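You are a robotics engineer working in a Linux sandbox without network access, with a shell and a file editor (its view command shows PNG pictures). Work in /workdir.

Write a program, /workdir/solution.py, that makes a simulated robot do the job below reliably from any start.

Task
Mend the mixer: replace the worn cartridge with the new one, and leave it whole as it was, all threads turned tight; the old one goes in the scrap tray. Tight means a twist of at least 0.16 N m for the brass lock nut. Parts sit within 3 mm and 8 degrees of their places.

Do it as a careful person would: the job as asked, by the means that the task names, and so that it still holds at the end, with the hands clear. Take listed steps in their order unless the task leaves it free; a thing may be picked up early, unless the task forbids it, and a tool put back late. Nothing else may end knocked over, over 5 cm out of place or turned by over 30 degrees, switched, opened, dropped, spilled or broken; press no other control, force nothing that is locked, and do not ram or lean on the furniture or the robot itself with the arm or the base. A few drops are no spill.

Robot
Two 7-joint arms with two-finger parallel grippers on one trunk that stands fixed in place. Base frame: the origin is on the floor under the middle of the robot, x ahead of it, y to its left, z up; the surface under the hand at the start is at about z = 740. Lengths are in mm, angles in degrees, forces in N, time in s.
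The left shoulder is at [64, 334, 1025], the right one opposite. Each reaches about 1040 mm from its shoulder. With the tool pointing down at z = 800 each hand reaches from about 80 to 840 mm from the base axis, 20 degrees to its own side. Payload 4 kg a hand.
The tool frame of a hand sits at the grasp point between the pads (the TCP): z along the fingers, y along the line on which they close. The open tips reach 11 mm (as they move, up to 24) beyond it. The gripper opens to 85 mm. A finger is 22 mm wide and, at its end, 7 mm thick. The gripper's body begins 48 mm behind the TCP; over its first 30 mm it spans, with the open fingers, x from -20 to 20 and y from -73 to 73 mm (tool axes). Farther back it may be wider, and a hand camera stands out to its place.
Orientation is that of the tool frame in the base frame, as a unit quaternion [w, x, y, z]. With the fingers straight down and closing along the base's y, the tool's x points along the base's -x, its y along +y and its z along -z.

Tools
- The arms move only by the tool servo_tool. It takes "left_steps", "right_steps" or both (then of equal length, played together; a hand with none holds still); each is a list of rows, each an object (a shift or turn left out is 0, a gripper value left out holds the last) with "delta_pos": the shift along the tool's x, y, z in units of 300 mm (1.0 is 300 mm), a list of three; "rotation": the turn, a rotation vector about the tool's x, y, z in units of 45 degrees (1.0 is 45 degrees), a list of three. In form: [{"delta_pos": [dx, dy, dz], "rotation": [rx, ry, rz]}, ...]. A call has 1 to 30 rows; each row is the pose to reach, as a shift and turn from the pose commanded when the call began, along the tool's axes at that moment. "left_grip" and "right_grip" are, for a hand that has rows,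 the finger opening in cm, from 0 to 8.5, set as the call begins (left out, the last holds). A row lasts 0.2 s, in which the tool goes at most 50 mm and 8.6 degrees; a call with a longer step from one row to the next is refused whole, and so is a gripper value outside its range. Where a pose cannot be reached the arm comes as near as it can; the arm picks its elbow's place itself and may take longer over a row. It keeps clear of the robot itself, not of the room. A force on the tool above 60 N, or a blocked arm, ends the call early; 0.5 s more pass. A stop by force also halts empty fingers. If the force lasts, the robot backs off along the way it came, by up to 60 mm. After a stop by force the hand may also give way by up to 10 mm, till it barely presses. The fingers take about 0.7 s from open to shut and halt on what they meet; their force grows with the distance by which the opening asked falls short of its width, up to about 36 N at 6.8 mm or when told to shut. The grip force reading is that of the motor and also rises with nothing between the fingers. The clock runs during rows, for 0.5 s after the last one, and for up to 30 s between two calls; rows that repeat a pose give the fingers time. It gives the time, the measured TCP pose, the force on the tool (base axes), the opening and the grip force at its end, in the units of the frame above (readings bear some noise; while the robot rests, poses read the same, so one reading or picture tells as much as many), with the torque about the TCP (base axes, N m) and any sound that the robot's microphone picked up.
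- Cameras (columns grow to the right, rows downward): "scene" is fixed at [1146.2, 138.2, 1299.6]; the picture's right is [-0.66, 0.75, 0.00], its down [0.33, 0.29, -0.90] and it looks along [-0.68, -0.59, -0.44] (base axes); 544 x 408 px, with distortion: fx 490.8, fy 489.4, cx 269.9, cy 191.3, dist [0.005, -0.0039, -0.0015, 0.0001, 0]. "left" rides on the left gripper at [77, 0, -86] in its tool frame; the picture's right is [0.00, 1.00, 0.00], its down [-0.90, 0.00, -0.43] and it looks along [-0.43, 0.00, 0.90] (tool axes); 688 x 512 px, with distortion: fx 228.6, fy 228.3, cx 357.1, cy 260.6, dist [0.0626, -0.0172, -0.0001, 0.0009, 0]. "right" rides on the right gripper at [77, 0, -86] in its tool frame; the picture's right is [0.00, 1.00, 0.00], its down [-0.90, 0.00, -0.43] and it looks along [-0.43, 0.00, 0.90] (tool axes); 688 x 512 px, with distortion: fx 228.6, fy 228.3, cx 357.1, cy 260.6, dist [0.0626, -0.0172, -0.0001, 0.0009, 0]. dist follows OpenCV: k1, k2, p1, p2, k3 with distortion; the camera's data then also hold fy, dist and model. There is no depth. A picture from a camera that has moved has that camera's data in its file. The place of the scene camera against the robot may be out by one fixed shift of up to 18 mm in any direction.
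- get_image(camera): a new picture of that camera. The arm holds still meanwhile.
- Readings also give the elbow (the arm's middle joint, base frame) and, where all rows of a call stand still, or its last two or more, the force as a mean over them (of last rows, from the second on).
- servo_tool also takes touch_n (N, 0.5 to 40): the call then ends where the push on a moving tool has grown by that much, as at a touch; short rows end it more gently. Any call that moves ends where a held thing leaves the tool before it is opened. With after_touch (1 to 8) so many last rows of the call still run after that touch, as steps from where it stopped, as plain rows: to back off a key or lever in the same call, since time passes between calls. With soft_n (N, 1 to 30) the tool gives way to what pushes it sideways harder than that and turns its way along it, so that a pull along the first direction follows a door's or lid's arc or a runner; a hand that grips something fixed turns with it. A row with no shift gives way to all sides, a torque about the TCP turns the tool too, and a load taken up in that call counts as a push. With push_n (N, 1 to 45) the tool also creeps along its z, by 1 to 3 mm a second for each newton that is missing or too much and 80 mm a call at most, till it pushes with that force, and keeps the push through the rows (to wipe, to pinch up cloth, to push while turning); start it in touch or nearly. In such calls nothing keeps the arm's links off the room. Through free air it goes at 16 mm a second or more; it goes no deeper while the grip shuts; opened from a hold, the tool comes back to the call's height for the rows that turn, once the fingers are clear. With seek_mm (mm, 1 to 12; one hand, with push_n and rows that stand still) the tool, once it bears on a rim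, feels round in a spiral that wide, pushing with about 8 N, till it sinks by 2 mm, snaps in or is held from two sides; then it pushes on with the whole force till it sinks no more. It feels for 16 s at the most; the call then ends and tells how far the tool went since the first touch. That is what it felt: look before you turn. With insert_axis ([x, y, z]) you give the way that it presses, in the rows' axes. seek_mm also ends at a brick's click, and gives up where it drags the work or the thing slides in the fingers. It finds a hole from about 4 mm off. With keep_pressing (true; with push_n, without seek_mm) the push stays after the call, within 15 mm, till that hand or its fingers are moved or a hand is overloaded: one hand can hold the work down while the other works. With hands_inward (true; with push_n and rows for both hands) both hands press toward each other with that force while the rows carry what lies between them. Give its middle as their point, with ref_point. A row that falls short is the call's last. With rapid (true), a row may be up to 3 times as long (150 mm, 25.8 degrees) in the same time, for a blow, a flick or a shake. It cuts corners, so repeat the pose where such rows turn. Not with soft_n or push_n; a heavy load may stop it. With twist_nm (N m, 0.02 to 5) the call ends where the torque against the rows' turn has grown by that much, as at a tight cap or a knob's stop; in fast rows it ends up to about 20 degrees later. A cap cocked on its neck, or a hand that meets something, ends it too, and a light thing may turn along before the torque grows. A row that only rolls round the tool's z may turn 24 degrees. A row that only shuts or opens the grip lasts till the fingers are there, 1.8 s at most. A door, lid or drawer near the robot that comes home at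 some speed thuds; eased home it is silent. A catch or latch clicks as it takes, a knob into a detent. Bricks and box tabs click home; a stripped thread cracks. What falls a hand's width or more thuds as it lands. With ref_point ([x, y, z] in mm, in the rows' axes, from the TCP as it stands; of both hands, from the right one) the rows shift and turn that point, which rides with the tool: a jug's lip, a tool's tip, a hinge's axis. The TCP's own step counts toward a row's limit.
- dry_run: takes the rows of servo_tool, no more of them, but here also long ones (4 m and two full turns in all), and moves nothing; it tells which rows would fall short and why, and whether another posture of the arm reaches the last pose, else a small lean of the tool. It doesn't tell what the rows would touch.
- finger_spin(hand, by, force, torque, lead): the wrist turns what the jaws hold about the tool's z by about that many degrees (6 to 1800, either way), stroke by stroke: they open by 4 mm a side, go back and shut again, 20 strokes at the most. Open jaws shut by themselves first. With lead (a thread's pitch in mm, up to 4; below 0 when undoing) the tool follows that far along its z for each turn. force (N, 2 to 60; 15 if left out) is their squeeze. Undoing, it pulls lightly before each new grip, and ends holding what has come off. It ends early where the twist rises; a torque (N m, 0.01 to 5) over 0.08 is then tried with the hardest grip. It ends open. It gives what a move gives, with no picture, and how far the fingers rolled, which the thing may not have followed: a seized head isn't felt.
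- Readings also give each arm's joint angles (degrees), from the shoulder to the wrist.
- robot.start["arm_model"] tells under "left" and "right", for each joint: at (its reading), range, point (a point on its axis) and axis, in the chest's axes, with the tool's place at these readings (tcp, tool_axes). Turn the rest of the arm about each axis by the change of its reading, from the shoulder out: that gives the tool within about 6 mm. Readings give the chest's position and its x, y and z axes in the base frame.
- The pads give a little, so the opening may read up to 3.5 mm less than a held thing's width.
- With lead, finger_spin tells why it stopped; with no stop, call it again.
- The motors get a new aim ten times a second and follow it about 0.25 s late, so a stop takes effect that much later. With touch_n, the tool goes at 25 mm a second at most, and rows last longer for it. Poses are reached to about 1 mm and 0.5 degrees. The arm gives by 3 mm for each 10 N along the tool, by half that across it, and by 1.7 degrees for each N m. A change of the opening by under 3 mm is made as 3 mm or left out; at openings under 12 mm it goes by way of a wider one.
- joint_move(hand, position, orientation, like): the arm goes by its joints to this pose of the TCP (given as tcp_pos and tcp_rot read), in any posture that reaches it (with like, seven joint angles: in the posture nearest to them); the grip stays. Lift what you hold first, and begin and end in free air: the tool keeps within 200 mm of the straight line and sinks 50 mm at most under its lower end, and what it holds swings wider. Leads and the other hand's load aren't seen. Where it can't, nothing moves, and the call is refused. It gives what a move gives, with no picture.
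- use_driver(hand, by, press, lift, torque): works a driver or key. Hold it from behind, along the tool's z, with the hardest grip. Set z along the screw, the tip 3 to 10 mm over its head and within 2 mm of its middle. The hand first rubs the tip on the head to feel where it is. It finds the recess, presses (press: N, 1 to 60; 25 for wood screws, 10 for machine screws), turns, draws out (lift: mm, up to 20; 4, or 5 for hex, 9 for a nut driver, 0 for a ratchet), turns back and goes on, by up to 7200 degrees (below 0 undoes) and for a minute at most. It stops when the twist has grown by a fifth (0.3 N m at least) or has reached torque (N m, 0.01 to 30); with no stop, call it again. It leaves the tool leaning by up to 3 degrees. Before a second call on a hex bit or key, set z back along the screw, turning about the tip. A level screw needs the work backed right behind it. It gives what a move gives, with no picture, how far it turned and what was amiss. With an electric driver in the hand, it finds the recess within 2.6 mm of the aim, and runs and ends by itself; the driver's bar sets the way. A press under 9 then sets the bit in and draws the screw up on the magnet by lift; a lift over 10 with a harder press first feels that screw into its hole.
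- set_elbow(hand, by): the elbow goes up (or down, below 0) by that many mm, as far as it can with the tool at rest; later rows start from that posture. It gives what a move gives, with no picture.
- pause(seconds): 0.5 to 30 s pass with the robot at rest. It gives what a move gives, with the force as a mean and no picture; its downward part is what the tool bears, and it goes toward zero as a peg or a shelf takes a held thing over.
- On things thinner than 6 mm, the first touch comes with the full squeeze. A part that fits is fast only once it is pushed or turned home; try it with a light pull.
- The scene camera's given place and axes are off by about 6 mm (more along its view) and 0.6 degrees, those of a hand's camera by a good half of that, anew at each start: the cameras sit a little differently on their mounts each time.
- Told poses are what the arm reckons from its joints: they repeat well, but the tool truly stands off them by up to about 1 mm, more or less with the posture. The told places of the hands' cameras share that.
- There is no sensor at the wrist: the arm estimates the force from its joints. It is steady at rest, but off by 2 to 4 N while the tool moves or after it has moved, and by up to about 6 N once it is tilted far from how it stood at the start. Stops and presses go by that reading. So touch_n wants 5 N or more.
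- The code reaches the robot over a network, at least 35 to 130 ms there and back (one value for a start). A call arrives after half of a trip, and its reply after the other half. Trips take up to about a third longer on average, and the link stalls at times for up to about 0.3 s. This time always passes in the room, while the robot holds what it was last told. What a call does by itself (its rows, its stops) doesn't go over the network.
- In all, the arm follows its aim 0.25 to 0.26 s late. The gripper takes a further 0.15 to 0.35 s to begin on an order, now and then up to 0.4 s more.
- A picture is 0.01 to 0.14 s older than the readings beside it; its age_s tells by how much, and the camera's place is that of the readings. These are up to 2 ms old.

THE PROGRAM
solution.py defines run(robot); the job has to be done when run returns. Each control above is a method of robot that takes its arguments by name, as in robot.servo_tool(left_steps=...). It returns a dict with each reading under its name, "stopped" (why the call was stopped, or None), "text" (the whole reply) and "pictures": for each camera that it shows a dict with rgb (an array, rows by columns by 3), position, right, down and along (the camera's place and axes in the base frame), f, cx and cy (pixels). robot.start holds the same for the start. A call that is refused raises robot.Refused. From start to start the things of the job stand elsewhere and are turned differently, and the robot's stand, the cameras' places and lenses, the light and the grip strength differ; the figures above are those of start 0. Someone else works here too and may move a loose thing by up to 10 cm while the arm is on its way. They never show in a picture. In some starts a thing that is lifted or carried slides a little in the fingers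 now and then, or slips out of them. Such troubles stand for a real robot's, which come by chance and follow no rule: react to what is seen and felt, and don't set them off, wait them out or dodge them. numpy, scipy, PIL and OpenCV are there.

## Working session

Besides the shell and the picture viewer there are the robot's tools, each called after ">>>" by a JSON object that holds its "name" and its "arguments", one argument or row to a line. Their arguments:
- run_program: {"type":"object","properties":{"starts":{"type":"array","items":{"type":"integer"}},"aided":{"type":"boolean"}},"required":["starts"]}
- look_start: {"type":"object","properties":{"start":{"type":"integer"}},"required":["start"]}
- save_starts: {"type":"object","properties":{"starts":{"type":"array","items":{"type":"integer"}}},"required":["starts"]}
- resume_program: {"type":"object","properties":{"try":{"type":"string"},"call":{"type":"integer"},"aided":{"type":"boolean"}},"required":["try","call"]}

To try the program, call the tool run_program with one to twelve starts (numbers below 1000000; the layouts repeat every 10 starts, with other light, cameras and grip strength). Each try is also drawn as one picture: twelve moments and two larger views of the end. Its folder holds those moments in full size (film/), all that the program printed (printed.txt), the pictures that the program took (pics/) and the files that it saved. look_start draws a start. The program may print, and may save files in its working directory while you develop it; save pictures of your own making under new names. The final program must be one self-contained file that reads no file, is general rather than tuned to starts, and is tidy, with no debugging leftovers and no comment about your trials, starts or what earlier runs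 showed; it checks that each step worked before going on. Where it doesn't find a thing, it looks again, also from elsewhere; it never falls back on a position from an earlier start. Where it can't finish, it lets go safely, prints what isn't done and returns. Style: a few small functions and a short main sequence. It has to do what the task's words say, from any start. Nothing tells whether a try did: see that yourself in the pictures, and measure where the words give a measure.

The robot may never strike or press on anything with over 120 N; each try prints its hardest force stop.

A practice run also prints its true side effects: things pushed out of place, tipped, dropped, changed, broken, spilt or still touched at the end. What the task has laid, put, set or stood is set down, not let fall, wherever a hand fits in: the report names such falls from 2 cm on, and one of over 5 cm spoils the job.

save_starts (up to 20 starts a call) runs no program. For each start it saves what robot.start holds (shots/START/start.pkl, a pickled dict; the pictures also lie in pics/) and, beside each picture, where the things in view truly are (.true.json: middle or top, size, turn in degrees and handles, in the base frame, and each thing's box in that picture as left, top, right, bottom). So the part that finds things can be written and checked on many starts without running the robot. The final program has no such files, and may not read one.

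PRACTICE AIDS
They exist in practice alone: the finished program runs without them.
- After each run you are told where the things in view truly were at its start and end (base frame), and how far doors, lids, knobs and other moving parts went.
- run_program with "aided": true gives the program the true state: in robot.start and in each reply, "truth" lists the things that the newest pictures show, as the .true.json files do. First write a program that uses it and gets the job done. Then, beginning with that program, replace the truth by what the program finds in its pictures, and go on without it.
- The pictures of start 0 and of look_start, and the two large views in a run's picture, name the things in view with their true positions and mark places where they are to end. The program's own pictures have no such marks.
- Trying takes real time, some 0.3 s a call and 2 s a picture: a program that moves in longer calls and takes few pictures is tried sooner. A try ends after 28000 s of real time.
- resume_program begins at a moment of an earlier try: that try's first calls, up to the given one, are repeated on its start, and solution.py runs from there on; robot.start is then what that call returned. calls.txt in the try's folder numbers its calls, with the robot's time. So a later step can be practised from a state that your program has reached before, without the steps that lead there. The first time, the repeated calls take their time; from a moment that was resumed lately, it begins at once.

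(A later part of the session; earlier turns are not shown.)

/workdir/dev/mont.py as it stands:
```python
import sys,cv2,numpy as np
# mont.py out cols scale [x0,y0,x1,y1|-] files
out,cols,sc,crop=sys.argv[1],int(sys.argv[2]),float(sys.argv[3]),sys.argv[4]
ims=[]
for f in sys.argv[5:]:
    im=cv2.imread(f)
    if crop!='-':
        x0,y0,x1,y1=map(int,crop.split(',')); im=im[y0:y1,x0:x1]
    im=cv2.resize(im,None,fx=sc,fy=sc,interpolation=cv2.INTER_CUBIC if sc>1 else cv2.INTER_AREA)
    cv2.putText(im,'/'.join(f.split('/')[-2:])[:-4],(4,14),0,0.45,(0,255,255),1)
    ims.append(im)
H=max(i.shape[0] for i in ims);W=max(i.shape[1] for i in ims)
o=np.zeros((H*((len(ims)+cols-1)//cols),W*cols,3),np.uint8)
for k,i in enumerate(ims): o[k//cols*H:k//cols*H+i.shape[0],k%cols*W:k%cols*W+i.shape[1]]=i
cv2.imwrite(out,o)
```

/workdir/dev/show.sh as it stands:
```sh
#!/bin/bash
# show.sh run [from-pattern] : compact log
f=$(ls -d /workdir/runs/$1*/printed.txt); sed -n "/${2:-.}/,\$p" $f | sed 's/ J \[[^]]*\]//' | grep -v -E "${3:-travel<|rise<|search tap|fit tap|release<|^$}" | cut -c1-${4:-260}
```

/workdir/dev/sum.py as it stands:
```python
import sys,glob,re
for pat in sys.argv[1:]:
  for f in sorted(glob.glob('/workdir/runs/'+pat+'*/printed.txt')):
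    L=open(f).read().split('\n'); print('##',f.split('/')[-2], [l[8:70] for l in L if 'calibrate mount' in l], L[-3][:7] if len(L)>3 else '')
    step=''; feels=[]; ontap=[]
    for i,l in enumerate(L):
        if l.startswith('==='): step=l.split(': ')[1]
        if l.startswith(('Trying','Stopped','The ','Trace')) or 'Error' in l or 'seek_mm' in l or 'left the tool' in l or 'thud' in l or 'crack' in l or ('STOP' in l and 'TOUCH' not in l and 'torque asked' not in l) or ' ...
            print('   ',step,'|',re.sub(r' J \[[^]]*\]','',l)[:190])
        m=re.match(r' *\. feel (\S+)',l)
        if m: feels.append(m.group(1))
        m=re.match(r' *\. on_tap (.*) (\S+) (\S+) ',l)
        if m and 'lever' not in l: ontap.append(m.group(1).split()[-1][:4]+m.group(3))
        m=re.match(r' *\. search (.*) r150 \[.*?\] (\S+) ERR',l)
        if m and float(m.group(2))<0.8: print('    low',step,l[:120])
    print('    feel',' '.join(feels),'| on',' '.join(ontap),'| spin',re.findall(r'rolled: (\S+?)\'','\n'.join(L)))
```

```bash
cd /workdir; ls runs/024_start26 | head -100; python dev/sum.py 024
```

```text
calls.txt
film
film.png
pics
printed.txt
solution.py
state01.pkl
state02.pkl
state03.pkl
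state04.pkl
state05.pkl
state06.pkl
state07.pkl
state08.pkl
state09.pkl
state10.pkl
state11.pkl
v001_overlook_survey.pkl
v001_overlook_survey.png
v002_calibrate_new.pkl
v002_calibrate_new.png
v003_calibrate_new.pkl
v003_calibrate_new.png
v004_calibrate_new.pkl
v004_calibrate_new.png
v005_calibrate_new.pkl
v005_calibrate_new.png
v006_calibrate_new.pkl
v006_calibrate_new.png
v007_calibrate_new.pkl
v007_calibrate_new.png
v008_view_tap_prepare.pkl
v008_view_tap_prepare.png
v009_view_tap_lift_off.pkl
v009_view_tap_lift_off.png
v010_locate_park.pkl
v010_locate_park.png
v011_view_tap_lift_off.pkl
v011_view_tap_lift_off.png
v012_locate_park.pkl
v012_locate_park.png
v013_view_tap_lift_off.pkl
v013_view_tap_lift_off.png
v014_locate_park.pkl
v014_locate_park.png
v015_locate_park.pkl
v015_locate_park.png
v016_locate_park.pkl
v016_locate_park.png
v017_locate_park.pkl
v017_locate_park.png
v018_locate_park.pkl
v018_locate_park.png
v019_locate_park.pkl
v019_locate_park.png
v020_locate_park.pkl
v020_locate_park.png
v021_locate_park.pkl
v021_locate_park.png
v022_locate_park.pkl
v022_locate_park.png
v023_locate_park.pkl
v023_locate_park.png
v024_locate_park.pkl
v024_locate_park.png
v025_locate_park.pkl
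v025_locate_park.png
v026_view_tap_lift_off.pkl
v026_view_tap_lift_off.png
v027_locate_park.pkl
v027_locate_park.png
v028_view_tap_lift_off.pkl
v028_view_tap_lift_off.png
v029_locate_scrap.pkl
v029_locate_scrap.png
v030_locate_scrap.pkl
v030_locate_scrap.png
v031_locate_scrap.pkl
v031_locate_scrap.png
v032_locate_pick.pkl
v032_locate_pick.png
v033_view_tap_put_on.pkl
v033_view_tap_put_on.png
v034_view_tap_put_on.pkl
v034_view_tap_put_on.png
v035_locate_pick.pkl
v035_locate_pick.png
v036_view_tap_put_on.pkl
v036_view_tap_put_on.png
v037_view_tap_put_on.pkl
v037_view_tap_put_on.png
v038_locate_pick.pkl
v038_locate_pick.png
v039_view_tap_put_on.pkl
v039_view_tap_put_on.png
v040_view_tap_put_on.pkl
v040_view_tap_put_on.png
v041_locate_pick.pkl
v041_locate_pick.png
v042_view_tap_put_on.pkl
## 024_start21 ['calibrate mount [15.  1. 15. -1. -1.  1.]/10 tap [520.6 181.6 '] [511.1]
    put_on thrust ring | [307.3] insert<put_on l [521.1 180.7 907.1] yaw 90.2 F [0.3 0.5 0.5] T 0.08 open 34.6 {'push_n': 10, 'seek_mm': 5} STOP row 5 (left hand): it sank and bears again, or is held from two sides;
    put_on shroud | [474.6] press<press_shroud l [520.2 183.  949.9] yaw 90.2 F [-0.5  0.4 -0.2] T -0.10 open 24.1  STOP row 2 (left hand): the held thing left the tool; the commanded pose is now the measured o
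    put_on lever | The mixer is mended.
    feel -0.5 0.3 0.9 -0.3 -0.3 0.2 -1.3 12.4 0.2 1.2 1.2 0.3 | on shro0.96 cart1.00 ring0.60 nut0.87 shro0.95 | spin ['253.0', '0.0']
## 024_start22 ['calibrate mount [-13. -14.  29.  -2.   1.  -3.]/10 tap [521.3 '] [583.1]
    take_off lock nut | [182.7] lift_off<take l [520.9 181.  956.3] yaw -50.3 F [-1.5 -1.4 -2.3] T 0.05 open 37.1  STOP row 5 (left hand): the held thing left the tool; the commanded pose is now the measured one 
    take_off lock nut | Trying again: the lock nut is not in the fingers.
    scrap worn cartridge | [280.4] travel<hover l [504.4 -64.2 977. ] yaw 102.7 F [-0.9 -0.2  0.8] T 0.08 open 4.0  STOP row 8 (left hand): the held thing left the tool; the commanded pose is now the measured one ['he
    scrap worn cartridge | Trying again: the worn cartridge is not in the fingers.
    put_on shroud | [546.0] press<press_shroud l [521.9 183.3 952.2] yaw 90.4 F [-0.5  0.  -0.8] T -0.05 open 28.5  STOP row 2 (left hand): the held thing left the tool; the commanded pose is now the measured o
    put_on lever | The mixer is mended.
    feel -0.3 1.3 0.0 0.0 0.2 0.3 0.7 -0.9 -0.0 1.5 1.2 0.5 | on shro0.93 cart0.97 ring0.69 nut0.97 shro0.95 | spin ['252.0', '1.0']
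## 024_start23 ['calibrate mount [-13.   5. -44.   0.  -1.   3.]/10 tap [570.8 '] [619.2]
    take_off lock nut | [189.9] lift_off<take r [571.3  30.1 978.7] yaw 3.3 F [ 1.1  1.5 -1.8] T -0.05 open 30.5  STOP row 8 (right hand): the held thing left the tool; the commanded pose is now the measured one 
    take_off lock nut | Trying again: the lock nut is not in the fingers.
    put_on lock nut | [372.1] rise<travel r [ 461.2 -130.1  977.9] yaw 90.4 F [0.6 2.8 0.2] T -0.27 open 36.5  STOP row 6 (right hand): the held thing left the tool; the commanded pose is now the measured one ['h
    put_on lock nut | Trying again: the lock nut is not in the fingers.
    put_on lock nut | [434.1] insert<put_on r [570.9  29.7 899.1] yaw 89.2 F [-1.9 -4.7  7.1] T 0.02 open 46.8 {'push_n': 10, 'seek_mm': 5}  ['the right tool went since the first touch: [-0.2, 0.1, -1.3]']
    put_on shroud | [582.0] press<press_shroud r [570.5  30.  947.1] yaw 90.2 F [ 0.2  0.  -1.5] T -0.02 open 28.3  STOP row 2 (right hand): the held thing left the tool; the commanded pose is now the measured 
    put_on lever | The mixer is mended.
    feel -0.1 1.1 0.6 0.2 -0.2 -0.6 -2.8 -0.2 4.8 1.4 1.3 -0.2 | on shro0.95 cart0.94 ring0.66 nut1.00 shro0.94 | spin ['233.0', '2.0']
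## 024_start24 ['calibrate mount [  9.  39. 101.  -1.  -0.  -4.]/10 tap [521.7 '] [508.4]
    put_on shroud | [461.7] insert<put_on l [521.1 179.  894. ] yaw 90.2 F [-1.4 -0.4  2.6] T 0.06 open 52.8 {'push_n': 10, 'seek_mm': 5} STOP row 5 (left hand): it sank and bears again, or is held from two sid
    put_on shroud | [472.6] press<press_shroud l [521.9 181.1 951.3] yaw 90.2 F [ 0.1 -0.8 -0.8] T -0.04 open 28.3  STOP row 2 (left hand): the held thing left the tool; the commanded pose is now the measured o
    put_on lever | The mixer is mended.
    feel -0.2 0.5 0.1 -0.7 -0.4 0.3 -2.2 -1.6 0.1 43.6 1.0 -0.0 | on shro0.96 cart1.00 ring0.73 nut0.94 shro0.94 | spin ['252.0', '0.0']
## 024_start25 ['calibrate mount [-10.  20.  -2.   0.   1.   1.]/10 tap [620.6 '] [536.5]
    put_on shroud | [501.1] press<press_shroud l [619.8  82.9 946. ] yaw 90.3 F [-2.  -1.1  0.8] T -0.19 open 28.0  STOP row 2 (left hand): the held thing left the tool; the commanded pose is now the measured o
    put_on lever | The mixer is mended.
    feel -0.6 0.1 0.3 0.3 -0.1 -0.3 -0.2 -1.4 -0.7 0.4 1.8 1.0 -0.3 | on shro0.91 cart1.00 ring0.75 nut0.99 shro0.92 | spin ['258.0', '1.0']
## 024_start26 ['calibrate mount [ -2. -17. -35.   1.  -1.   4.]/10 tap [ 566.5'] [611.3]
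    low take_off lock nut       . search lock nut r150 [ 598.8 -264.1  751.1 -133.9    0. ] 0.67 ERR [ 1.8 -1.1  0.1] tilt 0.0 
    low take_off lock nut       . search lock nut r150 [ 626.8 -252.1  751.1 -120.5    0. ] 0.48 ERR [29.8 10.9  0.1] tilt 0.0 
    low take_off lock nut       . search lock nut r150 [ 599.3 -262.8  751.1 -132.8    0. ] 0.63 ERR [2.3 0.2 0.1] tilt 0.0 
    low take_off lock nut       . search lock nut r150 [ 623.3 -244.8  751.1 -126.4    0. ] 0.51 ERR [26.3 18.2  0.1] tilt 0.0 
    low take_off lock nut       . search lock nut r150 [ 588.8 -430.1  751.1   53.7    0. ] 0.61 ERR [  -8.2 -167.1    0.1] tilt 0.0 
    low take_off lock nut       . search lock nut r150 [ 636.8 -526.1  751.1   11.6    0. ] 0.26 ERR [  39.8 -263.1    0.1] tilt 0.0 
    put_on shroud | [573.0] press<press_shroud r [ 566.8 -454.7  953.6] yaw 45.1 F [ 1.6 -2.   1.6] T -0.07 open 27.9  STOP row 2 (right hand): the held thing left the tool; the commanded pose is now the measur
    put_on lever | The mixer is mended.
    feel 0.1 0.4 -0.1 0.0 0.1 0.5 -1.3 -0.7 0.1 0.9 1.0 -0.1 | on shro0.96 cart0.99 ring0.63 nut0.93 shro0.97 | spin ['253.0', '1.0']
## 024_start28 ['calibrate mount [-13.  17.  -1.  -1.   1.  -2.]/10 tap [720.6 '] [534.3]
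    put_on shroud | [498.8] press<press_shroud l [719.7 182.3 943.1] yaw 90.3 F [-1.1 -0.9 -0.5] T 0.08 open 28.1  STOP row 2 (left hand): the held thing left the tool; the commanded pose is now the measured on
    put_on lever | The mixer is mended.
    feel 0.5 2.0 0.0 0.2 0.3 -0.3 -2.2 -0.1 -0.0 1.2 1.0 1.8 | on shro0.92 cart1.00 ring0.78 nut0.95 shro0.92 | spin ['239.0', '2.0']
## 024_start29 ['calibrate mount [  1. -18.  41.   1.   1.  -1.]/10 tap [ 672. '] [532.8]
    put_on shroud | [493.7] press<press_shroud r [ 671.7 -346.   945. ] yaw 45.0 F [-1.1 -1.  -2.9] T -0.10 open 28.0  STOP row 2 (right hand): the held thing left the tool; the commanded pose is now the measur
    put_on lever | The mixer is mended.
    feel 0.0 1.2 -0.3 -0.6 -0.8 0.0 -1.4 0.1 0.1 0.8 1.5 0.8 | on shro0.97 cart1.00 ring0.77 nut0.98 shro0.96 | spin ['233.0', '2.0']
```

```bash
cd /workdir; python dev/mont.py /tmp/m.png 3 0.8 - runs/024_start26/v01[4-9]*.png runs/024_start26/v02[0-5]*.png; dev/show.sh 024_start26 'step 4' | head -90
```

```text
=== [125] step 4 after call 55: take_off lock nut
[128.8] look v013_view_tap_lift_off
[131.4] lift_off<take r [ 567.  -454.   958.2] yaw 45.1 F [-0.7 -0.5  0.4] T 0.00 open 67.7   
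[135.1] lift_off<take r [ 567.  -454.   891.9] yaw 45.1 F [-0.3 -1.7  0.6] T -0.12 open 67.7 {'touch_n': 10}  
[136.8] grasp<lift_off r [ 566.5 -453.7  892. ] yaw 45.5 F [-0.4 -1.5  0.4] T -0.10 open 47.6 {'right_grip': 0.0}  
[139.1] roll<turn_nut r [ 566.7 -454.1  892.2] yaw 19.0 F [-0.8 -1.5  0.6] T -0.06 open 58.1   
[141.0] grasp<turn_nut r [ 566.3 -453.6  892.2] yaw 19.0 F [-0.4 -1.4  0.7] T -0.09 open 47.6 {'right_grip': 0.0}  
[146.6] roll<turn_nut r [ 566.3 -453.6  893.9] yaw -44.7 F [-2.5  2.2  0.7] T 0.02 open 47.6 {'twist_nm': 0.5}  
[153.3] roll<turn_nut r [ 566.4 -454.6  893.3] yaw 19.0 F [-0.2 -1.4  1.5] T -0.10 open 58.1   
[155.0] grasp<turn_nut r [ 566.3 -453.6  893.7] yaw 19.0 F [-0.7  0.9  3.3] T -0.10 open 47.3 {'right_grip': 0.0}  
[159.8] roll<turn_nut r [ 566.3 -453.3  895.4] yaw -44.7 F [-0.9  1.9  1.5] T -0.01 open 47.3 {'twist_nm': 0.5}  
[166.9] roll<turn_nut r [ 566.4 -454.1  895.6] yaw 19.0 F [-0.1  0.2  1.2] T 0.02 open 58.5   
[168.6] grasp<turn_nut r [ 566.2 -453.6  895.4] yaw 19.1 F [-0.5  0.6  1. ] T -0.02 open 46.9 {'right_grip': 0.0}  
[173.6] roll<turn_nut r [ 566.4 -453.3  897.1] yaw -44.7 F [-0.9 -0.8 -0.8] T -0.08 open 46.9 {'twist_nm': 0.5}  
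[179.6] roll<turn_nut r [ 567.3 -453.3  896.9] yaw 19.0 F [-0.5 -0.9 -0.6] T 0.01 open 58.5   
[181.4] grasp<turn_nut r [ 567.1 -453.5  896.8] yaw 19.0 F [-0.4 -1.  -0.6] T 0.00 open 47.3 {'right_grip': 0.0}  
[186.1] roll<turn_nut r [ 566.6 -453.9  898.4] yaw -45.0 F [-0.1 -0.3  1.1] T 0.03 open 47.3 {'twist_nm': 0.5}  
[192.1] roll<turn_nut r [ 567.  -453.5  898.7] yaw 19.0 F [ 1.4 -2.9  1.3] T 0.03 open 58.5   
[194.0] grasp<turn_nut r [ 566.8 -453.5  898.9] yaw 19.0 F [ 2.6 -1.   1.6] T 0.04 open 47.6 {'right_grip': 0.0}  
[198.7] roll<turn_nut r [ 566.5 -454.5  900.5] yaw -44.7 F [-0.4 -1.7  2.5] T -0.07 open 47.3 {'twist_nm': 0.5}  
[200.5] unscrew<lift_off r [ 566.8 -454.   910.4] yaw -44.8 F [-0.1 -1.6 -1. ] T 0.00 open 47.3 {'touch_n': 8}  
[202.7] lift_off<take r [ 566.6 -454.7  977.9] yaw -44.8 F [ 0.1 -1.2 -0.9] T 0.04 open 47.3   
      . free_spot lock nut [ 596.8 -264.1  751.1   45.2    0. ] 
[210.9] feel<new r [ 596.8 -263.5  789.1] yaw -135.1 F [ 1.4 -1.6  2.5] T -0.08 open 47.3 {'touch_n': 6.5} STOP row 10 (right hand): TOUCH 
      . feel 0.0 
[213.3] set_down<park r [ 596.2 -264.1  837.5] yaw -135.1 F [-1.3 -0.4  0.7] T -0.06 open 68.0   
        TRUE brass lock nut [597.0, -263.0, 772.0] yaw 175.0 tilt 0 [751.0, 793.0]
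[214.3] look v014_locate_park
      . search lock nut r150 [ 598.8 -264.1  751.1 -133.9    0. ] 0.67 ERR [ 1.8 -1.1  0.1] tilt 0.0 
      . search lock nut r150 [ 626.8 -252.1  751.1 -120.5    0. ] 0.48 ERR [29.8 10.9  0.1] tilt 0.0 
        TRUE thrust ring [566.0, -453.0, 887.0] yaw -135.0 tilt 0 [883.0, 892.0]
[219.8] look v015_locate_park
      . search lock nut r450 [ 619.1 -288.5  751.1   88.9    0. ] 0.55 ERR [ 22.1 -25.5   0.1] tilt 0.0 
[223.5] look v016_locate_park
      . search lock nut r450 [ 591.3 -298.8  751.1   65.3    0. ] 0.62 ERR [ -5.7 -35.8   0.1] tilt 0.0 
[232.5] look v017_locate_park
      . search lock nut r150 [ 595.3 -262.8  751.1  -17.9    0. ] 1.00 ERR [-1.7  0.2  0.1] tilt 0.0 
[239.8] look v018_locate_park
      . search lock nut r150 [ 599.3 -262.8  751.1 -132.8    0. ] 0.63 ERR [2.3 0.2 0.1] tilt 0.0 
      . search lock nut r150 [ 623.3 -244.8  751.1 -126.4    0. ] 0.51 ERR [26.3 18.2  0.1] tilt 0.0 
[245.2] look v019_locate_park
      . search lock nut r450 [ 520.8 -494.1  751.1 -140.7    0. ] 0.82 ERR [ -76.2 -231.1    0.1] tilt 0.0 
[250.9] look v020_locate_park
      . search lock nut r150 [ 470.8 -456.1  751.1 -179.     0. ] 0.99 ERR [-126.2 -193.1    0.1] tilt 0.0 
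[257.1] look v021_locate_park
      . search lock nut r150 [ 588.8 -430.1  751.1   53.7    0. ] 0.61 ERR [  -8.2 -167.1    0.1] tilt 0.0 
[264.0] look v022_locate_park
      . search lock nut r150 [ 510.8 -506.1  751.1 -135.4    0. ] 1.00 ERR [ -86.2 -243.1    0.1] tilt 0.0 
[274.3] look v023_locate_park
      . search lock nut r150 [ 636.8 -526.1  751.1   11.6    0. ] 0.26 ERR [  39.8 -263.1    0.1] tilt 0.0 
[278.1] look v024_locate_park
      . search lock nut r450 [ 595.1 -266.5  751.1   64.2    0. ] 0.99 ERR [-1.9 -3.5  0.1] tilt 0.0 (1.0s)
[282.7] look v025_locate_park
      . search lock nut r150 [ 595.1 -264.5  751.1   46.1    0. ] 1.00 ERR [-1.9 -1.5  0.1] tilt 0.0 
      . fit lock nut [ 597.2 -263.5  751.1   46.1    0. ] from [ 595.1 -264.5  751.1   46.1    0. ] c 0.97 ERR [ 0.2 -0.5  0.1] tilt 0.0 
=== [283] step 5 after call 128: take_off thrust ring
[287.0] look v026_view_tap_lift_off
[289.9] lift_off<take r [ 567.  -454.4  957.8] yaw 45.4 F [-0.5 -0.5  0.8] T 0.01 open 54.7   
[292.7] lift_off<take r [ 567.2 -453.6  907.9] yaw 45.4 F [ 0.3 -0.2  0.4] T 0.10 open 54.7 {'touch_n': 10}  
[294.6] grasp<lift_off r [ 567.2 -453.6  908.2] yaw 45.4 F [ 0.2 -0.2  0.6] T 0.10 open 34.7 {'right_grip': 0.0}  
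[297.0] lift_off<take r [ 566.5 -454.3  977.9] yaw 45.4 F [-0.2 -0.8  0.4] T -0.04 open 34.7   
      . free_spot thrust ring [ 426.7 -544.   751.1   45.1    0. ] 
[303.7] feel<new r [ 427.1 -543.4  776.2] yaw 89.8 F [-0.5 -1.4  3.3] T -0.08 open 34.7 {'touch_n': 6.5} STOP row 10 (right hand): TOUCH 
      . feel 0.1 
[306.1] set_down<park r [ 426.9 -543.3  805.3] yaw 89.8 F [-0.2 -1.4  1.7] T -0.01 open 54.7   
        TRUE thrust ring [427.0, -544.0, 755.0] yaw -91.0 tilt 0 [751.0, 760.0]
[307.1] look v027_locate_park
      . search thrust ring r150 [ 426.7 -544.   751.1   90.3    0. ] 0.98 ERR [-0.3 -0.   0.1] tilt 0.0 
      . fit thrust ring [ 427.2 -545.   751.1   90.3    0. ] from [ 426.7 -544.   751.1   90.3    0. ] c 0.94 ERR [ 0.2 -1.   0.1] tilt 0.0 
=== [307] step 6 after call 142: scrap worn cartridge
[311.7] look v028_view_tap_lift_off
[314.5] lift_off<take r [ 566.2 -454.4  957.9] yaw 45.4 F [ 0.5 -0.7  1.1] T -0.06 open 54.7   
[317.9] lift_off<take r [ 566.2 -454.4  893.6] yaw 45.4 F [ 0.4 -1.3  1.8] T -0.03 open 54.7 {'touch_n': 10}  
[320.0] grasp<lift_off r [ 566.6 -454.4  894.5] yaw 45.4 F [ 0.1 -1.3  4.1] T -0.07 open 34.7 {'right_grip': 0.0}  
[322.6] lift_off<take r [ 566.8 -454.3  978.4] yaw 45.4 F [ 0.2 -0.8  0.1] T -0.02 open 34.7   
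        TRUE worn cartridge [342.0, -637.0, 849.0] yaw -135.0 tilt 0 [803.0, 894.0]
[326.9] look v029_locate_scrap
      . search scrap tray r150 [ 337.  -653.   751.1   45.     0. ] 0.87 ERR [ 1.  -5.   0.1] tilt 0.0 (1.4s)
        TRUE worn cartridge [337.0, -651.0, 849.0] yaw -135.0 tilt 0 [804.0, 895.0]
[332.7] look v030_locate_scrap
      . search scrap tray r150 [ 337.8 -652.2  751.1   45.     0. ] 0.84 ERR [ 1.8 -4.2  0.1] tilt 0.0 (1.5s)
[338.1] feel<new r [ 338.1 -651.6  822.6] yaw 44.9 F [-0.2 -0.6  2.1] T 0.03 open 34.7 {'touch_n': 6.5} STOP row 10 (right hand): TOUCH 
      . feel 0.5 
[340.7] set_down<scrap r [ 338.4 -651.8  891. ] yaw 44.9 F [-0.2 -1.5  0.4] T -0.03 open 54.7   
        TRUE worn cartridge [339.0, -651.0, 800.0] yaw -135.0 tilt 0 [755.0, 846.0]
[342.3] look v031_locate_scrap
      . search worn cartridge r150 [ 335.8 -654.2  755.1   45.4    0. ] 0.99 ERR [-3.2 -3.2  0.1] tilt 0.0 
      . fit new cartridge [ 338.1 -652.2  755.1   45.4    0. ] from [ 335.8 -654.2  755.1   45.4    0. ] c 0.64 ERR [-0.9 -1.2  0.1] tilt 0.0 
=== [342] step 7 after call 162: put_on new cartridge
[348.0] look v032_locate_pick
```

View /tmp/m.png

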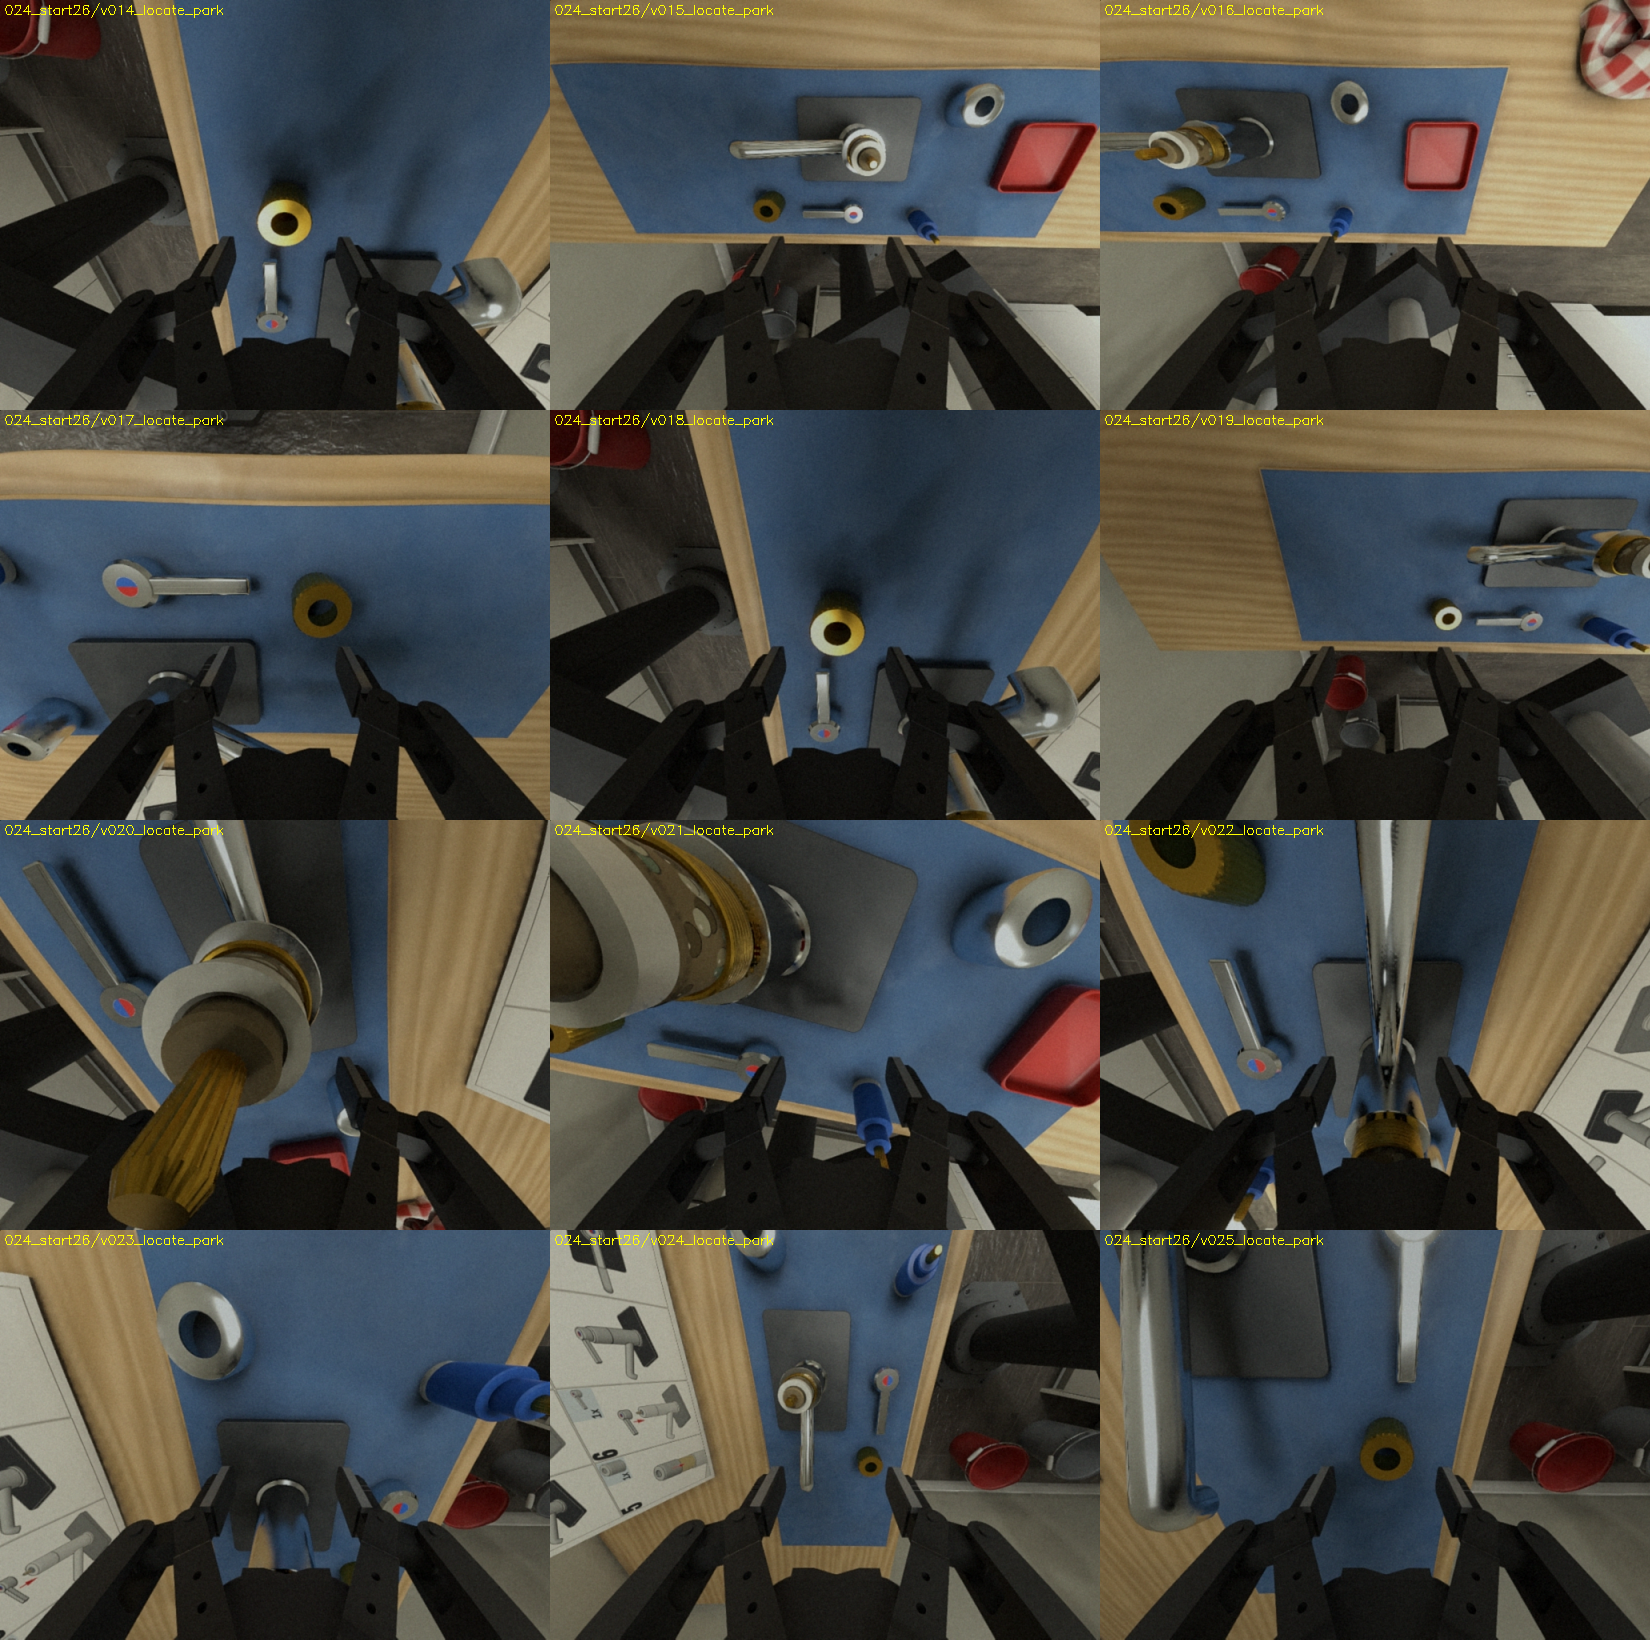

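```bash
cd /workdir; cat dev/t9.py; cat dev/data.py; python - <<'E'
import cv2,numpy as np
for n in ('v014_locate_park','v018_locate_park'):
    im=cv2.imread(f'/workdir/runs/024_start26/{n}.png')[:,:,::-1]
    print(n); 
    for y in range(250,310,6): print(y,[tuple(int(v) for v in im[y,x]) for x in range(325,390,9)])
E
```

```text
import sys,time; sys.path.insert(0,'/workdir/dev')
from data import *; from part1 import *
from multiprocessing import Pool
N={'tap lever':LEVER,'chrome shroud':SHROUD,'brass lock nut':NUT,'thrust ring':RING,'new cartridge':NEW,'worn cartridge':WORN,'scrap tray':TRAY}
import os
if os.environ.get('ONLY'): N0=dict(N); ONLY=os.environ['ONLY']
else: ONLY=''
def job(f):
    p=load(f); v=View(p); out=[]
    T=p['truth']; W={n:where(p,n) for n in N if n in T}
    if 'mixer tap body' not in T: return out
    b=T['mixer tap body']; tap=np.array(b['centre'][:2])+37*unit(b['yaw']); d=b['yaw']+180
    for n,t in N.items():
        if ONLY not in n or n not in W or W[n][2]>760 or T[n]['tilt']>5: continue
        px=v.pixels(W[n]+[0,0,t.height/2])
        close=apart(W[n],p['tcp'])<15 and p['tcp'][2]-W[n][2]<t.height+(60 if t is not TRAY else 110) and p['tcp'][2]-W[n][2]>t.height+30
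        far=not close and p['tcp'][2]>965 and 30<px[0]<660 and 20<px[1]<290 and p['opening']>50
        if not(close or far): continue
        pose,s=v.search(t,W[n],14)
        others=[w for m,w in W.items() if m==n or 'scrap tray' not in (m,n)]+[tap]
        def allowed(P):
            uv=(P[:,:2]-tap)@np.c_[unit(d),unit(d+90)]
            return P[np.all([np.linalg.norm(P[:,:2]-w[:2],axis=1)>(30 if t is not TRAY else 70) for w in others]+[uv[:,0]>-415,uv[:,0]<475,uv[:,1]>-128,uv[:,1]<218],axis=0)]
        fp,fs=v.search(t,W[n],150 if close else 300,allowed)
        c=fc=0
        if close and t.edges is not None:
            c=v.contrast(t.edges,v.fit(t.edges,pose,[2,2,0,2*(t is LEVER),0])[None],1)[0]
        out.append((n,close,s,fs,c,f[14:-4],np.round(fp[:2]-W[n][:2])))
    return out
if __name__=='__main__':
    F=[f for pat in sys.argv[1:] for f in files(pat+'/v*') if any(k in f for k in('locate','_left','_over.','survey','tray.','_mounted','lift_off'))]
    with Pool(2) as P: R=sum(P.map(job,F),[])
    pickle.dump(R,open('/tmp/R.pkl','wb'))
    for close in (True,False):
      for n in N:
        r=[x for x in R if x[0]==n and x[1]==close]
        if not r: continue
        print('close' if close else 'far',n,len(r),'true',np.percentile([x[2] for x in r],[0,10,50]),'false',np.percentile([x[3] for x in r],[50,90,100]),'c',np.percentile([x[4] for x in r],[0,50]),'wrong',sum(x[3]>x[2] for x in r))
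        print('      low',[(round(x[2],2).item(),x[5]) for x in sorted(r,key=lambda x:x[2])[:2]],'\n      hi',[(round(x[3],2).item(),x[5],x[6].tolist()) for x in sorted(r,key=lambda x:-x[3])[:2]])
import numpy as np, cv2, pickle, glob
from scipy.spatial.transform import Rotation as Rot
np.set_printoptions(precision=2, suppress=True, linewidth=170)
def load(f):
    f=f[:-4]; p=pickle.load(open(f+'.pkl','rb')); p['rgb']=cv2.imread(f+'.png')[:,:,::-1].copy(); p['name']=f; return p
def files(pat): return sorted(glob.glob('/workdir/runs/'+pat+'.png'))
def unit(a): return np.array([np.cos(np.radians(a)), np.sin(np.radians(a))])
def where(p,name):
    t=p['truth'][name]; c=np.array(t['centre'][:2])
    return np.append(c+38*unit(t['yaw']) if name=='tap lever' else c, t['foot_top_z'][0])
import json
def start(s):
    st=pickle.load(open(f'/workdir/shots/{s}/start.pkl','rb')); T={}
    for h in ('scene','left','right'):
        for t in json.load(open(f'/workdir/shots/{s}/pics/000_{h}.true.json'))['things']:
            if 'centre' in t and 'size' in t: T[t['name']]=t
    return st,T
v014_locate_park
250 [(56, 68, 85), (51, 43, 19), (72, 60, 14), (175, 160, 78), (129, 102, 32), (41, 27, 3), (29, 32, 21), (31, 42, 52)]
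256 [(60, 65, 71), (168, 163, 124), (194, 198, 141), (195, 193, 104), (179, 146, 48), (137, 109, 33), (52, 41, 8), (42, 58, 67)]
262 [(58, 49, 23), (193, 201, 177), (196, 201, 156), (196, 195, 109), (172, 138, 42), (133, 106, 29), (136, 108, 28), (47, 59, 65)]
268 [(198, 201, 181), (198, 203, 184), (184, 181, 143), (26, 10, 0), (11, 0, 0), (146, 116, 33), (158, 127, 39), (54, 52, 32)]
274 [(194, 199, 187), (193, 198, 182), (40, 25, 0), (20, 6, 0), (12, 6, 1), (26, 14, 0), (169, 135, 39), (123, 103, 46)]
280 [(196, 203, 185), (192, 200, 180), (40, 25, 0), (25, 16, 0), (17, 15, 2), (23, 14, 0), (182, 149, 45), (141, 117, 56)]
286 [(190, 197, 174), (194, 198, 175), (44, 33, 3), (31, 23, 5), (25, 18, 4), (69, 56, 8), (187, 154, 54), (90, 83, 59)]
292 [(100, 104, 98), (192, 198, 167), (198, 204, 172), (46, 35, 9), (33, 24, 0), (196, 178, 78), (190, 161, 58), (58, 75, 93)]
298 [(68, 78, 97), (192, 201, 172), (194, 202, 162), (194, 200, 139), (197, 196, 113), (192, 173, 76), (156, 139, 85), (55, 73, 97)]
304 [(63, 76, 94), (61, 67, 82), (186, 188, 152), (197, 201, 135), (193, 194, 115), (144, 142, 97), (62, 82, 102), (61, 77, 102)]
v018_locate_park
250 [(52, 64, 79), (41, 39, 28), (51, 34, 0), (157, 139, 60), (125, 99, 32), (60, 46, 8), (33, 30, 13), (25, 34, 42)]
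256 [(56, 68, 83), (66, 51, 13), (174, 178, 119), (180, 173, 86), (150, 122, 40), (92, 68, 16), (114, 91, 27), (25, 32, 28)]
262 [(61, 67, 78), (181, 187, 160), (174, 178, 130), (177, 176, 95), (158, 127, 42), (115, 88, 24), (128, 102, 30), (63, 49, 8)]
268 [(59, 56, 48), (172, 178, 157), (175, 179, 137), (28, 13, 1), (12, 5, 1), (66, 52, 14), (144, 116, 35), (152, 123, 38)]
274 [(91, 87, 73), (174, 179, 159), (81, 74, 41), (19, 7, 0), (8, 0, 0), (12, 7, 1), (162, 133, 41), (160, 129, 38)]
280 [(89, 87, 79), (173, 179, 156), (38, 26, 4), (26, 19, 4), (16, 10, 0), (17, 12, 2), (167, 141, 47), (167, 135, 42)]
286 [(63, 68, 68), (177, 182, 163), (135, 135, 112), (31, 23, 5), (20, 13, 1), (25, 13, 3), (171, 149, 58), (170, 141, 49)]
292 [(61, 71, 88), (172, 181, 155), (180, 185, 158), (74, 70, 39), (31, 20, 0), (172, 166, 86), (177, 159, 68), (108, 99, 71)]
298 [(58, 73, 94), (88, 95, 93), (178, 183, 156), (176, 180, 141), (174, 180, 119), (176, 174, 92), (172, 152, 70), (59, 75, 96)]
304 [(55, 71, 90), (53, 67, 83), (81, 80, 68), (181, 182, 145), (173, 179, 114), (164, 161, 104), (58, 70, 91), (62, 81, 98)]
```

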